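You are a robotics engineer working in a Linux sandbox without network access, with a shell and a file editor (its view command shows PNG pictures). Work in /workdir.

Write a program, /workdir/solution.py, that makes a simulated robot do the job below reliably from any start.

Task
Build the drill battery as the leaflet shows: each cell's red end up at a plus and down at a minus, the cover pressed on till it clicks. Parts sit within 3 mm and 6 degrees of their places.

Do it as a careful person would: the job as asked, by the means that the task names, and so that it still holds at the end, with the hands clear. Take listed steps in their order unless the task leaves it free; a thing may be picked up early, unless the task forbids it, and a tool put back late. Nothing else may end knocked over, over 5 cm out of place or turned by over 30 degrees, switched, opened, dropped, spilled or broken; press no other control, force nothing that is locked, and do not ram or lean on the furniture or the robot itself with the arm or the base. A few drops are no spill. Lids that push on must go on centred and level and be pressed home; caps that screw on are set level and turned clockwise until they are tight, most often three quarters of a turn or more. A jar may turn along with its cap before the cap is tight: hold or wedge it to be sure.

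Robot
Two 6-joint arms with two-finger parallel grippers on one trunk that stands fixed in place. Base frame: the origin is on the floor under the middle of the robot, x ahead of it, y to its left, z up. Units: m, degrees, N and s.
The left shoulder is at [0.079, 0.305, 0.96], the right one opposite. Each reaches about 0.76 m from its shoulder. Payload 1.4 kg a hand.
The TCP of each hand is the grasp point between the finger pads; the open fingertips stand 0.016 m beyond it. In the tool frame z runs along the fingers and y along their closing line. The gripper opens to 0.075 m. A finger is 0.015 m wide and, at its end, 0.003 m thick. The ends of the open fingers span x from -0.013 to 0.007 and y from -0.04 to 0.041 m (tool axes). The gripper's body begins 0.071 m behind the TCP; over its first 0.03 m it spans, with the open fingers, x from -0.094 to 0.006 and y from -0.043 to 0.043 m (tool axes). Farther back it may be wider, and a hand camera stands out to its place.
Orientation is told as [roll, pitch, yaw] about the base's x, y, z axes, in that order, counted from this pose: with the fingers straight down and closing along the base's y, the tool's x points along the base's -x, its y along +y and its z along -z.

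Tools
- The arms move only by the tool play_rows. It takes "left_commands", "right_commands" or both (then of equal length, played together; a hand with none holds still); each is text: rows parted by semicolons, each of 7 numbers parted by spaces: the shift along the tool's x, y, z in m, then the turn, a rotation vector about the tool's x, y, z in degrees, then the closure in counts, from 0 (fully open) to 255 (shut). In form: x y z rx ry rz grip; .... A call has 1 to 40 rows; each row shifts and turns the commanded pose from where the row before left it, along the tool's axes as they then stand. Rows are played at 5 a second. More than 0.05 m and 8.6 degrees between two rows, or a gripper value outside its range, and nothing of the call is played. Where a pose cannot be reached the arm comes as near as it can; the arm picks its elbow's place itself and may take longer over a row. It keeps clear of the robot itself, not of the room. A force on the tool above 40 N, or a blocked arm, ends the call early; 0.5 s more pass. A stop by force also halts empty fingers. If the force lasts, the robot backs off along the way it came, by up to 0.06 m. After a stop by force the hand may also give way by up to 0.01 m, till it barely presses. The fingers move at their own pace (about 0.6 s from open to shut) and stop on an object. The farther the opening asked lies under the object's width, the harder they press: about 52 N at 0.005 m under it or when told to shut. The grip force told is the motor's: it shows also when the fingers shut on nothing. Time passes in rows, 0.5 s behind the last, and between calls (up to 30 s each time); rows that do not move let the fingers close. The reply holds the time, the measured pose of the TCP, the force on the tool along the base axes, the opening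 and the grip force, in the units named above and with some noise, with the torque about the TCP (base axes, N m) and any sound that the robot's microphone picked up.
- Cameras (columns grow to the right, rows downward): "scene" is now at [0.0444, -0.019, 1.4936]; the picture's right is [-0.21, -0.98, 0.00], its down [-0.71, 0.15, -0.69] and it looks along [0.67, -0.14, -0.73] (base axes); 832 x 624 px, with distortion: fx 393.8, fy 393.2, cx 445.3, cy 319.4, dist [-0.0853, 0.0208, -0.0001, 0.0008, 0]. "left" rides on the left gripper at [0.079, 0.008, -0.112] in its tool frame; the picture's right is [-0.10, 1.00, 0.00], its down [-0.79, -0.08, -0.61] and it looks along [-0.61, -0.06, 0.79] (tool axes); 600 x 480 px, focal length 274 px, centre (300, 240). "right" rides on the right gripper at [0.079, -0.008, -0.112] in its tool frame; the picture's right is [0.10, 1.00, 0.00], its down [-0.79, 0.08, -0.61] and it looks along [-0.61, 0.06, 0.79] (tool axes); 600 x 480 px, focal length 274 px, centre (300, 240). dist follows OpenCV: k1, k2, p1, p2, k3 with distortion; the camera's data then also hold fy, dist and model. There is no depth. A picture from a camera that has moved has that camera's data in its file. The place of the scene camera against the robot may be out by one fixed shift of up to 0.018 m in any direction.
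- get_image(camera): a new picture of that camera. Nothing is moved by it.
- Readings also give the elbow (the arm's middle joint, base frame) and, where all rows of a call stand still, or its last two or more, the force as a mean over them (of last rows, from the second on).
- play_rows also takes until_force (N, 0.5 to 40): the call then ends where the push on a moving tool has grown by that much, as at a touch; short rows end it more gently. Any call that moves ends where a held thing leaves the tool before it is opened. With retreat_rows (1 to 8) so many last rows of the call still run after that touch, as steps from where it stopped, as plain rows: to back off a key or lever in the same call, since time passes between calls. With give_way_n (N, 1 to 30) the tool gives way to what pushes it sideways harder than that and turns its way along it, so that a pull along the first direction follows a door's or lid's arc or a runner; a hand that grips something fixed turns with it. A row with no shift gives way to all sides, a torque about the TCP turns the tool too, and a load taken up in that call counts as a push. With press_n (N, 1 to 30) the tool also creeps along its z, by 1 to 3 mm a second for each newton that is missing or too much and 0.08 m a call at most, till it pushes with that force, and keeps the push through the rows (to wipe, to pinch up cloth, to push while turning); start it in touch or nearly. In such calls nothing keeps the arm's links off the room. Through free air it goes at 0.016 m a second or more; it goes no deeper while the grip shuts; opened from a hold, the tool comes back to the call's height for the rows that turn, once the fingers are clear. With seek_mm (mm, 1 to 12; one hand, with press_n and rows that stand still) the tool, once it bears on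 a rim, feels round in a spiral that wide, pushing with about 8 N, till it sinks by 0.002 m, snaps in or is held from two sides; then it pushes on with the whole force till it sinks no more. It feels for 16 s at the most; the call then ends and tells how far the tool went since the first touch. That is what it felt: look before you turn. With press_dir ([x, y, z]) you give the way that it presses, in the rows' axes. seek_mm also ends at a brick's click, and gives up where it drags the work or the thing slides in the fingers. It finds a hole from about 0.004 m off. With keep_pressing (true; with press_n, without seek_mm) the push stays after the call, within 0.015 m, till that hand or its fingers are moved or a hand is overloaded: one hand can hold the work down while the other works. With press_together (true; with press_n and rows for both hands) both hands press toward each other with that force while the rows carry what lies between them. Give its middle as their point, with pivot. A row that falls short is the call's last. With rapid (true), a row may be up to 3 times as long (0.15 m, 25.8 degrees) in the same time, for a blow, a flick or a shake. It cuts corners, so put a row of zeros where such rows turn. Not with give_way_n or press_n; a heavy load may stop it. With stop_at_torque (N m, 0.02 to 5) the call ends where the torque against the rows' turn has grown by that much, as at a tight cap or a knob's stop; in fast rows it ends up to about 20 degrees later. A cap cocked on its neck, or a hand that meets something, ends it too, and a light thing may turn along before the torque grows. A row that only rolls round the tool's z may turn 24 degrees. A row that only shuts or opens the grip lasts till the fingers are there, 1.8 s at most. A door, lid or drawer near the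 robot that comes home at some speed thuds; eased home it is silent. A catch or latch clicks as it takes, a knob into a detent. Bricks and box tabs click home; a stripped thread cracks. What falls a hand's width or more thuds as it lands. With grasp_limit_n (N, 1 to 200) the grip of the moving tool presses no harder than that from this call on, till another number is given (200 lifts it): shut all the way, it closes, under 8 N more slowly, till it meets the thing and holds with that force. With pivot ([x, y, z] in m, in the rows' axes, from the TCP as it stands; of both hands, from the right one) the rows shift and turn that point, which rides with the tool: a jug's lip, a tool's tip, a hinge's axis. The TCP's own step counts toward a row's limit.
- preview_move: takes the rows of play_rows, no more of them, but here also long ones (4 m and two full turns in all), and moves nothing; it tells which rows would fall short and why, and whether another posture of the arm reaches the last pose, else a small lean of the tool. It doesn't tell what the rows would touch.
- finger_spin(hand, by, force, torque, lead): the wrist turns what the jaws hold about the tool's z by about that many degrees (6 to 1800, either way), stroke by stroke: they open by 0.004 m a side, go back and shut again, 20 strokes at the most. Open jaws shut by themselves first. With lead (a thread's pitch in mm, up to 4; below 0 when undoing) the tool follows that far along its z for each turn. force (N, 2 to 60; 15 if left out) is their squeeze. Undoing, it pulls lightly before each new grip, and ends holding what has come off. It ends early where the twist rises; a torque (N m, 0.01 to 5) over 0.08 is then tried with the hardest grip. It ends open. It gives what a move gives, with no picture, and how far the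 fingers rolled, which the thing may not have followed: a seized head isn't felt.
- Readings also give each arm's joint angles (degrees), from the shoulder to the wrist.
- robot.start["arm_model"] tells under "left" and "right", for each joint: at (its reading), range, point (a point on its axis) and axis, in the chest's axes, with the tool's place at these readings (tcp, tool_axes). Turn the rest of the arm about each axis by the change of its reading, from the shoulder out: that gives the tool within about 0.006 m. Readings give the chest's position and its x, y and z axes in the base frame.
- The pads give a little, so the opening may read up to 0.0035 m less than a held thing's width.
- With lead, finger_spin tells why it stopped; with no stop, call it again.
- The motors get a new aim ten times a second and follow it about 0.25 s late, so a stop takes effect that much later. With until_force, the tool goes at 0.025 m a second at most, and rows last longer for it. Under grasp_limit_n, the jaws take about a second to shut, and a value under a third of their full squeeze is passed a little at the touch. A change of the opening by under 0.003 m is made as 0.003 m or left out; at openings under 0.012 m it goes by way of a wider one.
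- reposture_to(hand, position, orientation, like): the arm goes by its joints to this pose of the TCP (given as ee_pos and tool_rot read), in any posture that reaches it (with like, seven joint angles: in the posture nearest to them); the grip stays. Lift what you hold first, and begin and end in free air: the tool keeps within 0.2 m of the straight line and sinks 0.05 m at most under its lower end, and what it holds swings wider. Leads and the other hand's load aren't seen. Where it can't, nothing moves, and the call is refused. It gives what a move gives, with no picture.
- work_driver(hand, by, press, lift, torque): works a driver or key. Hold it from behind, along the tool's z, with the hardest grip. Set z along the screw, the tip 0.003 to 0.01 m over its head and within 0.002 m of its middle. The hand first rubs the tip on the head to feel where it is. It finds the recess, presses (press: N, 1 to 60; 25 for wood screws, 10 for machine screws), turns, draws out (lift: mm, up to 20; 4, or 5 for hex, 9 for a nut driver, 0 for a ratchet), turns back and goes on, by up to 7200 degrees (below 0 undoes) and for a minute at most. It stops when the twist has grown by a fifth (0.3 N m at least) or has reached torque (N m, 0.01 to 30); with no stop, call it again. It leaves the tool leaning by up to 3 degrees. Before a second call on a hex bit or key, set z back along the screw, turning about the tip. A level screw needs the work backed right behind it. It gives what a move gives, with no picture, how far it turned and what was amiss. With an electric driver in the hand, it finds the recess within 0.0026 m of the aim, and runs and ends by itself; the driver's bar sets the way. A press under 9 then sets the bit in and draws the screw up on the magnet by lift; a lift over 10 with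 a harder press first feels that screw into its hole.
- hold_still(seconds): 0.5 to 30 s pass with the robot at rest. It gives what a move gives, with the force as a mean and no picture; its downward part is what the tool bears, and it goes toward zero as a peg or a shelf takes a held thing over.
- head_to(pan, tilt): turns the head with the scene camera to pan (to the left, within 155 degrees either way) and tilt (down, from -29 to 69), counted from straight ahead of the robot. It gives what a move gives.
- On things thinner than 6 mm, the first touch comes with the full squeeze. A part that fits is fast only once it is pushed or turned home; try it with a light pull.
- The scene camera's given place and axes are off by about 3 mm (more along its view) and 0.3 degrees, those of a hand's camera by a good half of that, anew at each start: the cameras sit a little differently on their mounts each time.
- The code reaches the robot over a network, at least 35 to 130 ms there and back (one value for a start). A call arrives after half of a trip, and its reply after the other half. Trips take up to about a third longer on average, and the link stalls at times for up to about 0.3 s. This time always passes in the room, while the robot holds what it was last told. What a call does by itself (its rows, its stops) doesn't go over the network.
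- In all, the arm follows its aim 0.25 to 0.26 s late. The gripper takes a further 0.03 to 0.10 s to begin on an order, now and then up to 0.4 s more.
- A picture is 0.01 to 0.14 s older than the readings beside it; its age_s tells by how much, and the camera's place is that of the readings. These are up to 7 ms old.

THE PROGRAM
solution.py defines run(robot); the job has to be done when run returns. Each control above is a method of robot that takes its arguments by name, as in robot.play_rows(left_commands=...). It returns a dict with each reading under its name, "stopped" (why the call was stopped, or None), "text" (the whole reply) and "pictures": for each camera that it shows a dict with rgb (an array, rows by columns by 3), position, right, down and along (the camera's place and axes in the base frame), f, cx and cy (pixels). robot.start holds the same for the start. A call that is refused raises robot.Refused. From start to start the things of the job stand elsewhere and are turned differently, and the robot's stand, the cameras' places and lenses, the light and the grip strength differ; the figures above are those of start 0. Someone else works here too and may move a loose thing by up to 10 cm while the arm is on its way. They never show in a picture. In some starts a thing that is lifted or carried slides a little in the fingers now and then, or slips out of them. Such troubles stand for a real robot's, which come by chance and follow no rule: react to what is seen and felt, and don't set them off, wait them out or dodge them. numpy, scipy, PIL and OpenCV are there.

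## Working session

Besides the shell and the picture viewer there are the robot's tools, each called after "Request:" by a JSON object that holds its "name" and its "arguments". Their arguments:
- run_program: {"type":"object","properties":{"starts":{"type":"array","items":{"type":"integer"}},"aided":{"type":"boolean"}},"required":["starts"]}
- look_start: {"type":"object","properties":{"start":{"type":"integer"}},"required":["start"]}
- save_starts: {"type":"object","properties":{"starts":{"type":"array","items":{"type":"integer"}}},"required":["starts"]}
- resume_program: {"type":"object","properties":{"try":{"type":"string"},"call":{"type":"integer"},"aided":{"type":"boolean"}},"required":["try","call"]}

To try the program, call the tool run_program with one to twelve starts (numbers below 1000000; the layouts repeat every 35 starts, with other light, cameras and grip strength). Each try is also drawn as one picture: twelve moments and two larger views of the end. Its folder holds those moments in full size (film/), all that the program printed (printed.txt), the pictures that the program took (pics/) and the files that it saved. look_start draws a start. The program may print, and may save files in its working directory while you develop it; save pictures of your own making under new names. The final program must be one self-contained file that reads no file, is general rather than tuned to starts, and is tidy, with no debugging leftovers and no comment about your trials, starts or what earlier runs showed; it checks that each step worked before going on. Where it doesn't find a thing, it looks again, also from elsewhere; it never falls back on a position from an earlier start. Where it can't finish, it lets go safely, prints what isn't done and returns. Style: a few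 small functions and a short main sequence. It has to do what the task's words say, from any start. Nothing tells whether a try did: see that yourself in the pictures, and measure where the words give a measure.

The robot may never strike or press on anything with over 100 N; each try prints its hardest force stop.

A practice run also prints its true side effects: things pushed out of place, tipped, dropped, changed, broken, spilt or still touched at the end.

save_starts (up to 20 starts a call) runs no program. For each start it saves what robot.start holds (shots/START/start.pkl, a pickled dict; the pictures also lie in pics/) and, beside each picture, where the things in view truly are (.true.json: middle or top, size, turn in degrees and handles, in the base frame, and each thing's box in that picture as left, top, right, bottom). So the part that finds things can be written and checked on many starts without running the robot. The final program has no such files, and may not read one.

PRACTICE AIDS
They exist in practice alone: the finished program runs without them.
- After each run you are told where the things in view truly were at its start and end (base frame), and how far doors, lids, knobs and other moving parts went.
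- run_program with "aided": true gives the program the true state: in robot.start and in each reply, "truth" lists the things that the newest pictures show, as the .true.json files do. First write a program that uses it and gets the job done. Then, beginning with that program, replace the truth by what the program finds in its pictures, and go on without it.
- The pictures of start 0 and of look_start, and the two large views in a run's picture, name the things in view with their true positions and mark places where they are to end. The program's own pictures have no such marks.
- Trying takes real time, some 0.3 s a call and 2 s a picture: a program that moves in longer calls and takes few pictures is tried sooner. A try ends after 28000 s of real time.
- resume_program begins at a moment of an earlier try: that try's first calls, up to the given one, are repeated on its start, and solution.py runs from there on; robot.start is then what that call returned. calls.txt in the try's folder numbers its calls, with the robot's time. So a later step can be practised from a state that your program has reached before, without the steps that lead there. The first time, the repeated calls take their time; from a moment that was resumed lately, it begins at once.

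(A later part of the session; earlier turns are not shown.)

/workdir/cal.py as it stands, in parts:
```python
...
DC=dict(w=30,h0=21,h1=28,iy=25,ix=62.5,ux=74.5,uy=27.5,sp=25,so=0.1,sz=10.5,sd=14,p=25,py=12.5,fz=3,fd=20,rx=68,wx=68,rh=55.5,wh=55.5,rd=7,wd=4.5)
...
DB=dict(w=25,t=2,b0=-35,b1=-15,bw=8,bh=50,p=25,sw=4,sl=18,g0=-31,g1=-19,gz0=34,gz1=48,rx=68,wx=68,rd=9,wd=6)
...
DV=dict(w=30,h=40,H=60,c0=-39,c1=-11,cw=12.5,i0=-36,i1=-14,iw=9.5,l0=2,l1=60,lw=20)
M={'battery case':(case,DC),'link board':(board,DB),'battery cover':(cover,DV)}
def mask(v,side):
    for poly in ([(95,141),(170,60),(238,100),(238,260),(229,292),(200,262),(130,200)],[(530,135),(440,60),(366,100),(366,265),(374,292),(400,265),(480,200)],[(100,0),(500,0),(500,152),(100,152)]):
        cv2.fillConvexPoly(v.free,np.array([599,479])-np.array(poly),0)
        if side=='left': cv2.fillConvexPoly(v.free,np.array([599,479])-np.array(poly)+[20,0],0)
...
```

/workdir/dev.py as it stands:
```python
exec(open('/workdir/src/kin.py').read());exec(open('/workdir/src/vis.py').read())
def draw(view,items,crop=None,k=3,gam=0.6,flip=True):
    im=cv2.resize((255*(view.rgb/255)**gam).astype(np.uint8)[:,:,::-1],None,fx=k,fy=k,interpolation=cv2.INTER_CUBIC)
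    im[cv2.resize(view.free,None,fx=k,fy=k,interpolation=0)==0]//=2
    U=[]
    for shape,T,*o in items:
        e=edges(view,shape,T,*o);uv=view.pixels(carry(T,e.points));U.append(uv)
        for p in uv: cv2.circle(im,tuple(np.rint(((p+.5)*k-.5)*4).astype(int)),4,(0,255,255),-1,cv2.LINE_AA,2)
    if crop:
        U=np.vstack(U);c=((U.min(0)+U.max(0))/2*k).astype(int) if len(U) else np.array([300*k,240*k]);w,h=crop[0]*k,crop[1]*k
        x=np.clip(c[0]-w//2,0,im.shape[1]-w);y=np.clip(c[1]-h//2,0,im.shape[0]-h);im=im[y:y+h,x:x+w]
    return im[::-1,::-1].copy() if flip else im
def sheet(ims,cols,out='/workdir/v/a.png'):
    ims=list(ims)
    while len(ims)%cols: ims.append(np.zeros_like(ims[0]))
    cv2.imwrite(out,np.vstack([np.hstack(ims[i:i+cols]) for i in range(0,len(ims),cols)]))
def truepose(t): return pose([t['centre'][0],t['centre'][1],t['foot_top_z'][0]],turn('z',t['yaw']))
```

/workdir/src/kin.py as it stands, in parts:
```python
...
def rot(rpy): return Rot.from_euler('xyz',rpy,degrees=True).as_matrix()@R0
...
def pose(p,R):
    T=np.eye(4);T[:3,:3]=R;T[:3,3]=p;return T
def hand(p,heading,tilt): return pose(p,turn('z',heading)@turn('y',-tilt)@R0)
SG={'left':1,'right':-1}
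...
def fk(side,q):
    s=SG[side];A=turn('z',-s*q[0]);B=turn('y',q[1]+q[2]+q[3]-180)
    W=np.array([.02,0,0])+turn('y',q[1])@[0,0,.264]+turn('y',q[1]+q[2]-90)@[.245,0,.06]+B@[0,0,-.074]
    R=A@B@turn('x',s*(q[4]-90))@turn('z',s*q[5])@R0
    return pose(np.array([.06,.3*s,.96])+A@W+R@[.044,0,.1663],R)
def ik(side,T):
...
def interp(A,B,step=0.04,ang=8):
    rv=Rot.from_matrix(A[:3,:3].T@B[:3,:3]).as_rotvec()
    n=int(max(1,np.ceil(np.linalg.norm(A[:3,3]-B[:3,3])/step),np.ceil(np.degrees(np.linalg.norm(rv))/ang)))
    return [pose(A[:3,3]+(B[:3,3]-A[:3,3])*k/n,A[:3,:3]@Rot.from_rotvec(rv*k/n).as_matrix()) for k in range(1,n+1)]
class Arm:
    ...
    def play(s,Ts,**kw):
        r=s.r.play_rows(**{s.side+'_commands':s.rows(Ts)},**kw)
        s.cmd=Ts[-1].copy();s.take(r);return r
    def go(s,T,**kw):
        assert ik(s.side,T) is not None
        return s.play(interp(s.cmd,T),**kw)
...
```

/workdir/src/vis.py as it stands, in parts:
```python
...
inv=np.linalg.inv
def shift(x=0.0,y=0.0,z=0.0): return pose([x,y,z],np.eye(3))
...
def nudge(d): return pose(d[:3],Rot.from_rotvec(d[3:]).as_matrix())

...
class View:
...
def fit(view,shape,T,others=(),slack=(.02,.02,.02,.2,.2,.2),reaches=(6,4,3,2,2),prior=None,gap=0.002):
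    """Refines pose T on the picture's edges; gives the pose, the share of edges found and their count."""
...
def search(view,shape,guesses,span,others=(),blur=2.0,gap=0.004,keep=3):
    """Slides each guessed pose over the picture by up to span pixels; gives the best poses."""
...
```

View /workdir/v/a.png

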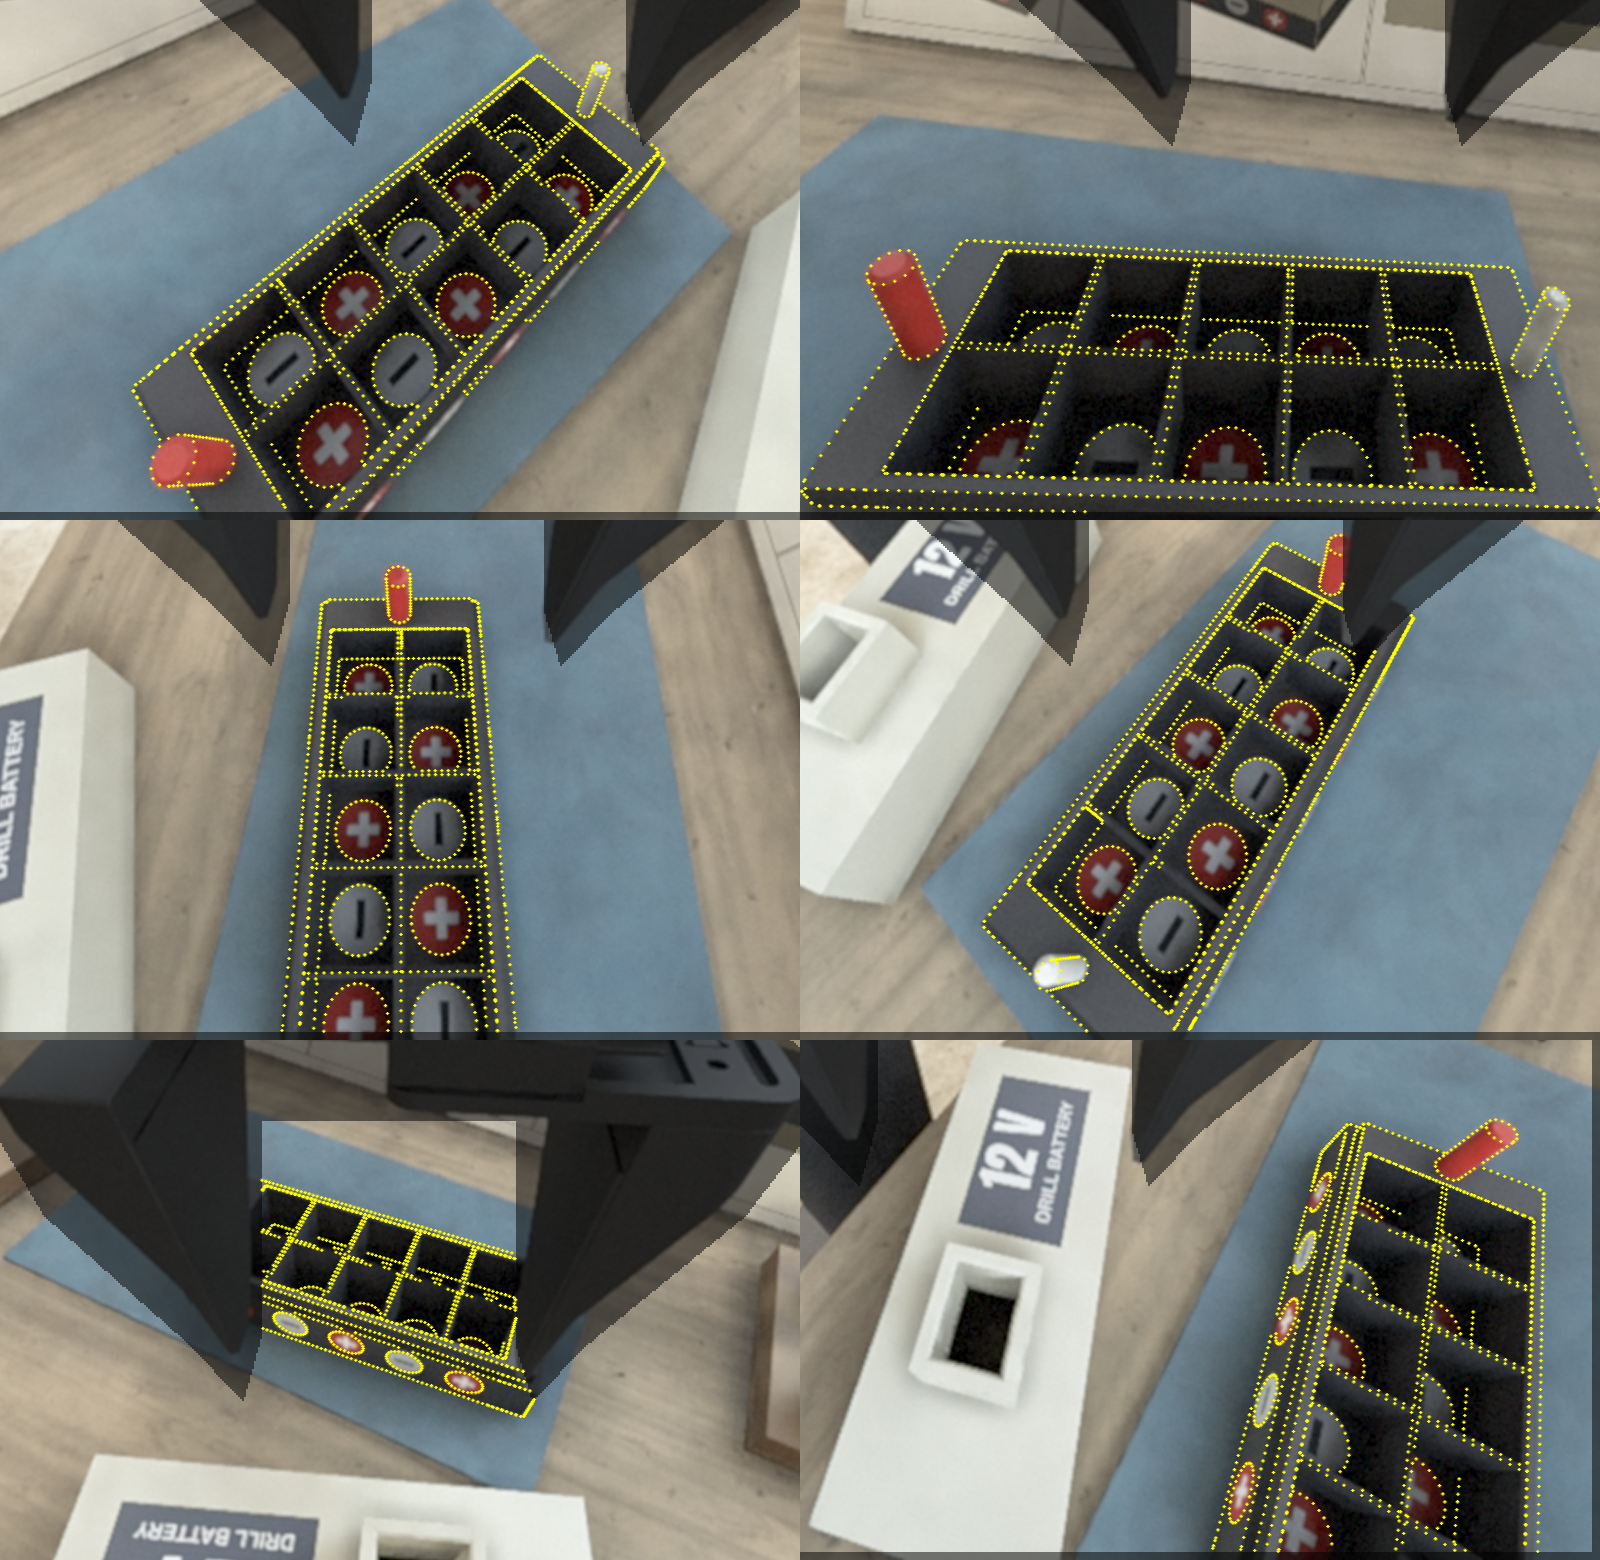

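```bash
cd /workdir; (python3 cal.py 'link board' t > v/o1.txt; cp v/a.png v/b.png; python3 cal.py 'battery cover' > v/o2.txt); tail -n +5 v/o1.txt | cut -c1-330; tail -n +5 v/o2.txt | cut -c1-330; python3 -c "
import cv2,numpy as np
cv2.imwrite('v/a.png',cv2.resize(np.hstack([cv2.imread('v/b.png'),cv2.imread('v/a.png')]),None,fx=.6,fy=.6,interpolation=cv2.INTER_AREA))"
```

```text
{'w': 24.91, 'b0': -35.61, 'b1': -14.45, 'bw': 7.66, 'bh': 48.22, 'p': 25.07, 'sw': 4.13, 'sl': 17.17, 'g0': -31.33, 'g1': -19.14, 'gz0': 31.83, 'gz1': 47.22, 'rx': 68.01, 'wx': 67.96, 'rd': 9.06, 'wd': 5.97} 0.7811246274411414
[0.04 0.07 0.05 0.03 0.24 0.02 0.02 0.04 0.11 0.11 0.32 0.32 0.11 0.11 0.13 0.13]
27 left 0.85 tcp err [-3.8 -0.  -3.5] [-2.2 -2.4  2.9] q [ 34.   4. 138.  40.  90. -56.] dq [-0.2 -2.9  3.5 -4.  -0.6  2.7]
28 left 0.85 tcp err [-3.4 -0.4 -3.2] [-2.  -2.6  2.7] q [ 29.   2. 141.  38.  90. -61.] dq [-0.1 -2.8  3.4 -3.8 -0.4  2.6]
29 left 0.82 tcp err [-1.5  1.5 -1.2] [-1.1 -2.3  2.6] q [ 15.  -6. 147.  34.  66. -74.] dq [-0.5 -3.2  3.4 -3.6 -0.2  2.2]
30 left 0.83 tcp err [-3.6 -0.4 -3.7] [-1.9 -2.9  2.7] q [ 21.  13. 127.  40.  90. -24.] dq [-0.4 -3.   4.2 -4.7 -0.7  2.3]
31 left 0.78 tcp err [-4.  -0.2 -3.7] [-1.7 -3.2  2.7] q [ 19.  10. 132.  39.  90. -26.] dq [-0.4 -3.4  4.3 -4.6 -0.6  2.2]
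32 left 0.8 tcp err [-3.2  1.   0.9] [-1.9 -2.6  2.2] q [ 12.  -7. 148.  18.  77. -30.] dq [-0.8 -3.7  3.7 -3.4 -0.7  1.7]
33 left 0.67 tcp err [-2.7  0.1 -3.1] [-1.2 -3.4  2.6] q [  6.  16. 123.  41.  90.   6.] dq [-0.8 -3.2  4.4 -4.7 -0.9  1.8]
34 left 0.81 tcp err [-3.   0.7 -3.5] [-1.1 -3.5  2.9] q [  7.  12. 130.  39.  90.   6.] dq [-1.1 -3.5  4.5 -4.7 -0.7  1.8]
35 left 0.86 tcp err [-2.9  0.2  1.4] [-2.2 -3.6  2.2] q [  8.  -6. 149.  14.  93.   7.] dq [-0.9 -4.1  4.1 -3.7 -1.   1.8]
36 left 0.7 tcp err [-0.3  1.3 -2.3] [-0.2 -3.5  2.6] q [ -8.  10. 130.  39.  90.  36.] dq [-1.1 -3.   3.9 -4.4 -0.7  1.5]
37 left 0.76 tcp err [-0.8  1.4 -2.6] [-0.5 -3.5  2.8] q [ -5.   7. 135.  39.  90.  40.] dq [-1.3 -3.1  3.8 -4.2 -0.8  1.5]
38 left 0.79 tcp err [-1.1 -0.8  0.1] [-1.9 -4.2  2.2] q [  5.  -7. 148.  24. 109.  47.] dq [-0.8 -4.   3.8 -3.6 -1.   1.9]
39 left 0.73 tcp err [ 1.1  3.5 -1.4] [ 0.4 -3.7  2.6] q [-19.  -3. 144.  39.  90.  70.] dq [-1.6 -3.1  3.3 -3.8 -0.9  1. ]
40 left 0.75 tcp err [ 1.7  3.  -0.9] [-0.2 -3.4  2.9] q [-12.  -3. 146.  38.  90.  77.] dq [-1.7 -3.   3.1 -3.4 -1.   1.3]
41 left 0.72 tcp err [ 1.7  0.  -2.4] [-1.2 -4.4  2.7] q [  3.  -5. 145.  41. 115.  93.] dq [-0.8 -3.1  3.3 -3.9 -1.   2. ]
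{'w': 30.16, 'h': 38.63, 'H': 61.37, 'c0': -35.66, 'c1': -9.15, 'cw': 13.04, 'i0': -36.32, 'i1': -13.4, 'iw': 8.92, 'l0': 4.1, 'l1': 63.61, 'lw': 16.77} 0.8347957124134083
[0.03 7.07 7.07 0.2  0.14 0.05 0.28 0.13 0.04 0.09 0.07 0.03]
15 right 0.82 tcp err [ 0.2 -4.9  0.7] [-1.9  1.  -0.1] q [ 28.  22. 112.  46.  90.  58.] dq [-0.2  1.  -1.6  2.5  1.2 -0.1]
16 right 0.83 tcp err [ 0.9 -6.5  0.2] [-2.1  1.1 -0.2] q [ 32.  21. 116.  45.  90.  62.] dq [-0.4  1.1 -1.5  2.5  1.3 -0.1]
17 right 0.8 tcp err [ 0.8 -7.  -0.3] [-2.1  0.7 -0.1] q [ 41.  13. 124.  35. 114.  69.] dq [-0.5  0.7 -0.9  1.8  1.  -0.6]
18 right 0.87 tcp err [ 2.1 -8.1  1.1] [-2.5  0.6 -0.2] q [39. 32. 96. 52. 90. 19.] dq [-0.5  1.1 -1.7  2.6  1.6 -0.3]
19 right 0.86 tcp err [ 3.2 -9.6  1.2] [-2.6  0.6 -0.3] q [ 40.  29. 104.  48.  90.  20.] dq [-0.8  1.  -1.5  2.6  1.6 -0.4]
20 right 0.8 tcp err [ 2.1 -9.8 -2.6] [-2.2  1.  -0.5] q [ 43.  13. 125.  20.  99.  21.] dq [-1.   0.9 -0.9  2.2  0.7 -0.8]
21 right 0.95 tcp err [  4.9 -10.9   1.6] [-2.5 -0.6 -0.3] q [ 51.  32.  96.  52.  90. -19.] dq [-0.8  0.3 -0.3  1.7  2.1 -0.3]
22 right 0.87 tcp err [ 4.6 -9.9  1.2] [-2.8 -0.1 -0.1] q [ 50.  28. 104.  48.  90. -20.] dq [-0.7  0.9 -1.2  2.3  1.9 -0.6]
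23 right 0.82 tcp err [  3.3 -10.6  -3. ] [-3.   0.7 -0.5] q [ 46.  13. 125.  20.  81. -21.] dq [-0.9  1.2 -1.4  3.   1.3 -0.9]
24 right 0.88 tcp err [  8.5 -10.5   0.8] [-2.8 -0.8 -0.4] q [ 61.  22. 112.  46.  90. -58.] dq [-1.2  0.8 -0.9  2.1  2.1 -0.7]
25 right 0.79 tcp err [ 6.7 -9.6  1.1] [-2.8 -0.7 -0.1] q [ 58.  20. 116.  44.  90. -62.] dq [-0.8  0.9 -1.   2.   2.1 -0.7]
26 right 0.72 tcp err [  5.5 -10.8  -1.9] [-3.2  0.1 -0.2] q [ 48.  13. 124.  36.  67. -70.] dq [-1.   1.3 -1.5  3.2  2.  -1.1]
```

View /workdir/v/a.png

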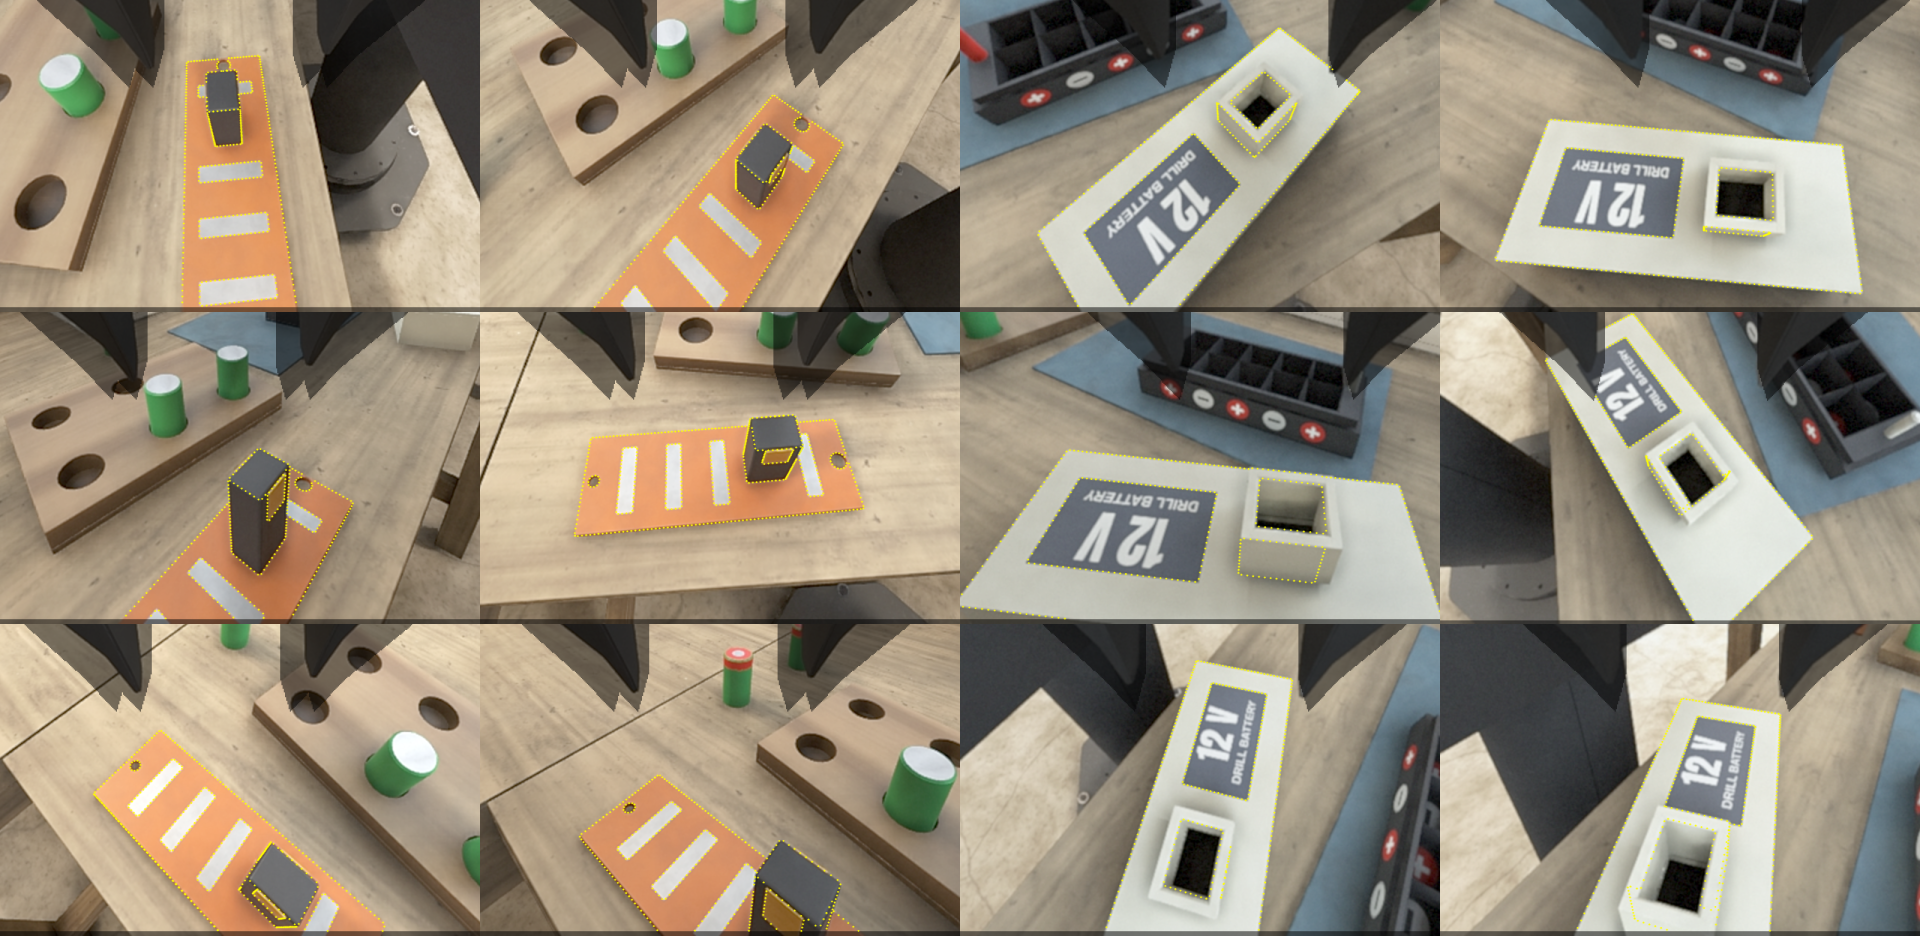

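```bash
cd /workdir; cat > cal2.py <<'E'
from cal import *
DC.update({'w': 30.0, 'h0': 22.5, 'h1': 29.7, 'iy': 24.5, 'ix': 61.8, 'ux': 74.2, 'uy': 27.1, 'sp': 25, 'so': 0.4, 'sz': 13.0, 'sd': 15, 'p': 25, 'py': 12.5, 'fz': 3.75, 'fd': 18.4, 'rx': 68, 'wx': 68, 'rh': 54.9, 'wh': 54.8, 'rd': 8, 'wd': 5.1})
DB.update({'w': 25, 'b0': -35.6, 'b1': -14.4, 'bw': 7.7, 'bh': 48.3, 'p': 25, 'sw': 4.1, 'sl': 17.1, 'g0': -31, 'g1': -19, 'gz0': 31.83, 'gz1': 47.22, 'rd': 9, 'wd': 6})
DV.update({'w': 30., 'h': 37.5, 'H': 60, 'c0': -40, 'c1': -10, 'cw': 12.5, 'i0': -36.5, 'i1': -13.5, 'iw': 9, 'l0': 4.1, 'l1': 63.6, 'lw': 16.8})
log=pickle.load(open('runs/005_start18/log.pkl','rb'))
obs=[]
for i,r in enumerate(log):
  for name in {r['tag']}|({'battery case'} if i in(15,17,18,20,22,23,25) else set()):
    fn,d=M[name]
    tr=truepose([t for t in log[0]['truth']+log[20]['truth']+log[30]['truth'] if t['name']==name][0])
    v=View(r['pictures'][r['side']]);mask(v,r['side'])
    T0=inv(v.pose)@tr
    G=[T0@nudge(np.r_[0,0,0,0,0,np.radians(a)]) for a in(-3,3)]
    T,sc,n=max([fit(v,fn(d),T,prior=T0) for T in search(v,fn(d),G,40)],key=lambda r:r[1])
    T,sc,n=fit(v,fn(d),T)
    obs.append((i,r['side'],name,tr,r['T'],inv(r['T'])@v.pose,T,sc))
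pickle.dump(obs,open('v/obs.pkl','wb'))
E
python3 cal2.py; cat > cal3.py <<'E'
from dev import *
from scipy.optimize import least_squares
obs=pickle.load(open('v/obs.pkl','rb'))
print(obs[0][5],obs[30][5],obs[-1][5])
names=['battery case','link board','battery cover']
def logm(T): return np.r_[T[:3,3]*1000,Rot.from_matrix(T[:3,:3]).as_rotvec(degrees=True)]
def model(kind,side,T,x):
    q=ik(side,T)
    if kind=='joint': return fk(side,q+x[:6])
    if kind=='joint+base': return shift(*x[6:9]/1000)@fk(side,q+x[:6])
    if kind=='joint+base+tool': return shift(*x[6:9]/1000)@fk(side,q+x[:6])@nudge(np.r_[x[9:12]/1000,np.radians(x[12:15])])
    if kind=='joint+basefull+tool': return shift(.06,.3*SG[side],.9)@nudge(np.r_[x[6:9]/1000,np.radians(x[15:17]),0])@shift(-.06,-.3*SG[side],-.9)@fk(side,q+x[:6])@nudge(np.r_[x[9:12]/1000,np.radians(x[12:15])])
    if kind=='rot+shift': return pose(T[:3,3]+x[6:9]/1000,fk(side,q+x[:6])[:3,:3])
for kind in('joint','joint+base','rot+shift','joint+base+tool','joint+basefull+tool'):
  for side in('left','right'):
    O=[o for o in obs if o[1]==side]
    def res(x,raw=False):
        R=[]
        for i,s,name,tr,T,E,X,sc in O:
            k=20+6*names.index(name)
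            Tt=tr@nudge(np.r_[x[k:k+3]/1000,0,0,np.radians(x[k+3])])@inv(X)@inv(E);m=model(kind,side,T,x)
            R.append(np.r_[(Tt[:3,3]-m[:3,3])*1000,Rot.from_matrix(Tt[:3,:3]@m[:3,:3].T).as_rotvec(degrees=True)])
        R=np.array(R)
        return R if raw else np.r_[(R/[1,1,1,.3,.3,.3]).ravel(),x[:20]/10,x[20:]/.5]
    s=least_squares(res,np.zeros(38));print(kind,side,res(s.x,1).std(0).round(2),s.x[:17].round(1))
E
python3 cal3.py
```

```text
[[ 0.0959 -0.7869 -0.6096  0.0795]
 [ 0.9954  0.0762  0.0582 -0.009 ]
 [ 0.0006 -0.6124  0.7906 -0.1116]
 [ 0.      0.      0.      1.    ]] [[ 0.096  -0.7872 -0.6091  0.0788]
 [ 0.9954  0.076   0.0588 -0.0065]
 [ 0.     -0.6119  0.7909 -0.1111]
 [ 0.      0.      0.      1.    ]] [[-0.0994 -0.7873 -0.6085  0.08  ]
 [ 0.995  -0.0776 -0.0622  0.0069]
 [ 0.0017 -0.6117  0.7911 -0.1129]
 [ 0.      0.      0.      1.    ]]
joint left [1.74 1.45 1.46 0.3  0.32 0.17] [ 0.5 -2.1  3.9 -4.9 -0.5  2.   0.   0.  -0.  -0.   0.   0.   0.   0.  -0.   0.   0. ]
joint right [1.6  3.16 1.69 1.4  0.65 0.28] [-0.5  0.8 -0.6  2.   1.5  0.5 -0.   0.  -0.  -0.   0.   0.  -0.   0.   0.  -0.   0. ]
joint+base left [1.08 1.04 0.61 0.34 0.31 0.16] [ 0.8 -0.5  2.9 -5.8 -0.6  2.2 -6.8  8.   5.8 -0.  -0.  -0.  -0.   0.   0.   0.  -0. ]
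joint+base right [1.4  2.69 1.62 1.4  0.65 0.27] [ 0.3 -0.4  1.8  0.8  1.4  0.5 11.3  2.2  2.  -0.   0.   0.  -0.  -0.  -0.  -0.   0. ]
rot+shift left [1.49 1.47 1.52 0.34 0.31 0.16] [-2.2 -1.1 -1.1 -1.1 -0.7  1.7 -3.9 -1.  -2.2  0.  -0.   0.   0.   0.  -0.  -0.  -0. ]
rot+shift right [2.45 3.11 2.05 1.4  0.65 0.28] [-0.3  0.7  0.7  0.7  1.5  0.6  2.8 -8.  -1.7 -0.   0.   0.   0.   0.   0.   0.   0. ]
joint+base+tool left [0.39 0.68 0.39 0.34 0.3  0.16] [ -0.    0.1   0.4  -3.8  -0.6   1.3 -13.5   6.    0.2   3.   -0.7   0.5  -0.    0.   -0.7   0.   -0. ]
joint+base+tool right [0.95 2.65 1.57 1.43 0.54 0.27] [ 0.9 -0.1  0.9  1.1  1.4  0.3 11.4 -1.6 -1.6  0.9 -0.8 -2.7  0.2  0.3  0.9 -0.  -0. ]
joint+basefull+tool left [0.36 0.48 0.28 0.22 0.31 0.15] [  0.    0.5   0.1  -3.2  -1.1   1.3 -12.8   5.9  -2.8   2.5  -0.4   0.3  -0.1  -0.   -1.    0.2  -1. ]
joint+basefull+tool right [0.96 2.66 1.43 1.43 0.54 0.25] [ 0.9  0.4  0.8  1.1  0.8  0.2 11.9 -2.4 -1.5  0.8 -1.  -2.9  0.2  0.2  1.  -0.2 -0.6]
```

```bash
cd /workdir; python3 - <<'E'
s=open('cal3.py').read()
s=s.replace("print(obs[0][5],obs[30][5],obs[-1][5])","""E0={}
for side in SG:
    Es=[]
    for k in range(20):
        st=pickle.load(open(f'shots/{k}/start.pkl','rb'))
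        E=inv(pose(st[side+'_ee_pos'],rot(st[side+'_tool_rot'])))@View(st['pictures'][side]).pose;Es.append(np.r_[E[:3,3]*1000,Rot.from_matrix(E[:3,:3]).as_rotvec(degrees=True),st['pictures'][side]['f']])
        if k==18:E0[side]=E
    print(side,np.mean(Es,0),np.std(Es,0))
print([(o[0],round(o[7],2)) for o in obs if o[7]<0.55])
obs=[(i,s,n,tr,T@E@inv(E0[s]),E0[s],X,sc) for i,s,n,tr,T,E,X,sc in obs if sc>0.5]""")
open('cal3.py','w').write(s)
E
python3 cal3.py
```

```text
left [  79.0697    7.7804 -112.1561  -28.4559  -31.3786   91.7569  274.1   ] [1.0029 1.0397 0.1285 0.0604 0.0689 0.0603 0.    ]
right [  78.9632   -7.6173 -111.4908  -30.5746  -27.7305   81.1051  274.1   ] [0.8275 0.6315 0.1837 0.061  0.0722 0.0528 0.    ]
[(7, 0.33), (10, 0.35), (18, 0.53)]
joint left [1.74 1.44 1.46 0.3  0.32 0.17] [ 0.5 -2.1  3.9 -4.9 -0.5  2.   0.  -0.   0.  -0.   0.   0.   0.   0.   0.   0.  -0. ]
joint right [1.58 1.78 1.07 0.51 0.63 0.23] [-0.5  1.  -1.   2.3  1.7  0.5 -0.   0.  -0.  -0.   0.  -0.   0.  -0.   0.  -0.   0. ]
joint+base left [1.09 1.07 0.58 0.34 0.31 0.16] [ 0.9 -0.5  3.  -5.8 -0.6  2.2 -6.6  8.   5.9  0.   0.   0.  -0.  -0.  -0.   0.  -0. ]
joint+base right [1.17 1.16 0.88 0.51 0.63 0.23] [ 0.2 -0.3  1.2  1.5  1.7  0.5 10.3  2.6  0.7  0.   0.   0.   0.  -0.  -0.  -0.  -0. ]
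rot+shift left [1.51 1.46 1.51 0.34 0.31 0.16] [-2.2 -1.1 -1.1 -1.1 -0.6  1.7 -3.8 -1.1 -2.2  0.   0.  -0.   0.  -0.  -0.   0.  -0. ]
rot+shift right [2.43 1.82 1.64 0.49 0.64 0.22] [ 0.4  0.8  0.8  0.8  1.7  1.   2.9 -8.3 -1.7  0.   0.   0.  -0.  -0.   0.  -0.  -0. ]
joint+base+tool left [0.38 0.68 0.36 0.34 0.3  0.16] [ -0.    0.    0.4  -3.9  -0.6   1.3 -13.4   6.    0.2   3.   -0.7   0.5  -0.    0.   -0.7   0.    0. ]
joint+base+tool right [0.7  0.75 0.82 0.47 0.51 0.22] [ 0.8  0.1  0.3  1.7  1.6  0.2 10.1 -1.9 -2.7  1.3 -1.  -2.3  0.1  0.5  1.   0.  -0. ]
joint+basefull+tool left [0.36 0.49 0.31 0.22 0.31 0.15] [  0.    0.5   0.1  -3.2  -1.    1.3 -12.7   6.   -2.8   2.5  -0.4   0.3  -0.1  -0.   -1.    0.2  -1. ]
joint+basefull+tool right [0.87 0.74 0.55 0.47 0.44 0.19] [ 0.9 -1.5  0.5  1.3  1.   0.2  9.8 -4.   0.4  2.  -1.3 -1.3  0.2  0.8  1.2 -1.6  0.9]
```

```bash
cd /workdir; cat src/kin.py > solution.py; cat >> solution.py <<'E'
W=np.array([0.5,1.7,1.3,1.3,0.9,0.9])
def run(robot):
    A=Arm(robot,'right');log=[]
    T=hand([0.47,-0.08,0.85],25,25);q0=ik('right',T);print(q0)
    A.go(T)
    def cmd(cs,tag,hold=1):
        Ts=[];C=A.cmd
        for c in cs:
            X=fk('right',c);Ts+=interp(C,X,0.049,8.5);C=X
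        A.play(Ts+[Ts[-1]]*hold);log.append((tag,cs[-1]-q0,ik('right',A.T)-q0,A.last['clock']))
    S=np.array([1,-1,1,-1,1,1])
    cmd([q0-S*(W+1.5),q0-S*(W+1.5),q0+S*W],'in')
    for k in range(1,11): cmd([q0+S*(W+0.08*k)],'up')
    cmd([q0+S*0.8],'relax')
    for k in range(-3,9): cmd([q0+S*(0.8-W-0.08*k)],'down')
    for rep in range(3):
        for a in (0.6,1.5):
            cmd([q0-S*(W+a),q0-S*(W+a),q0+S*W],'rep%.1f'%a)
    for d in (0.1,0.2,0.3,0.4,0.5,0.3,0.2):
        q=ik('right',A.T)
        cmd([q+S*(W+d),q],'pulse%.1f'%d)
    for d in (0.1,0.2,0.3,0.4,0.5,0.3,0.2):
        q=ik('right',A.T)
        cmd([q-S*(W+d),q-S*(W+d),q],'pulse2-%.1f'%d)
    for t,c,q,k in log: print('%-10s'%t,'q',np.round(q*S,2),'lag',np.round((c-q)*S,2))
E
```

```text
(no output)
```

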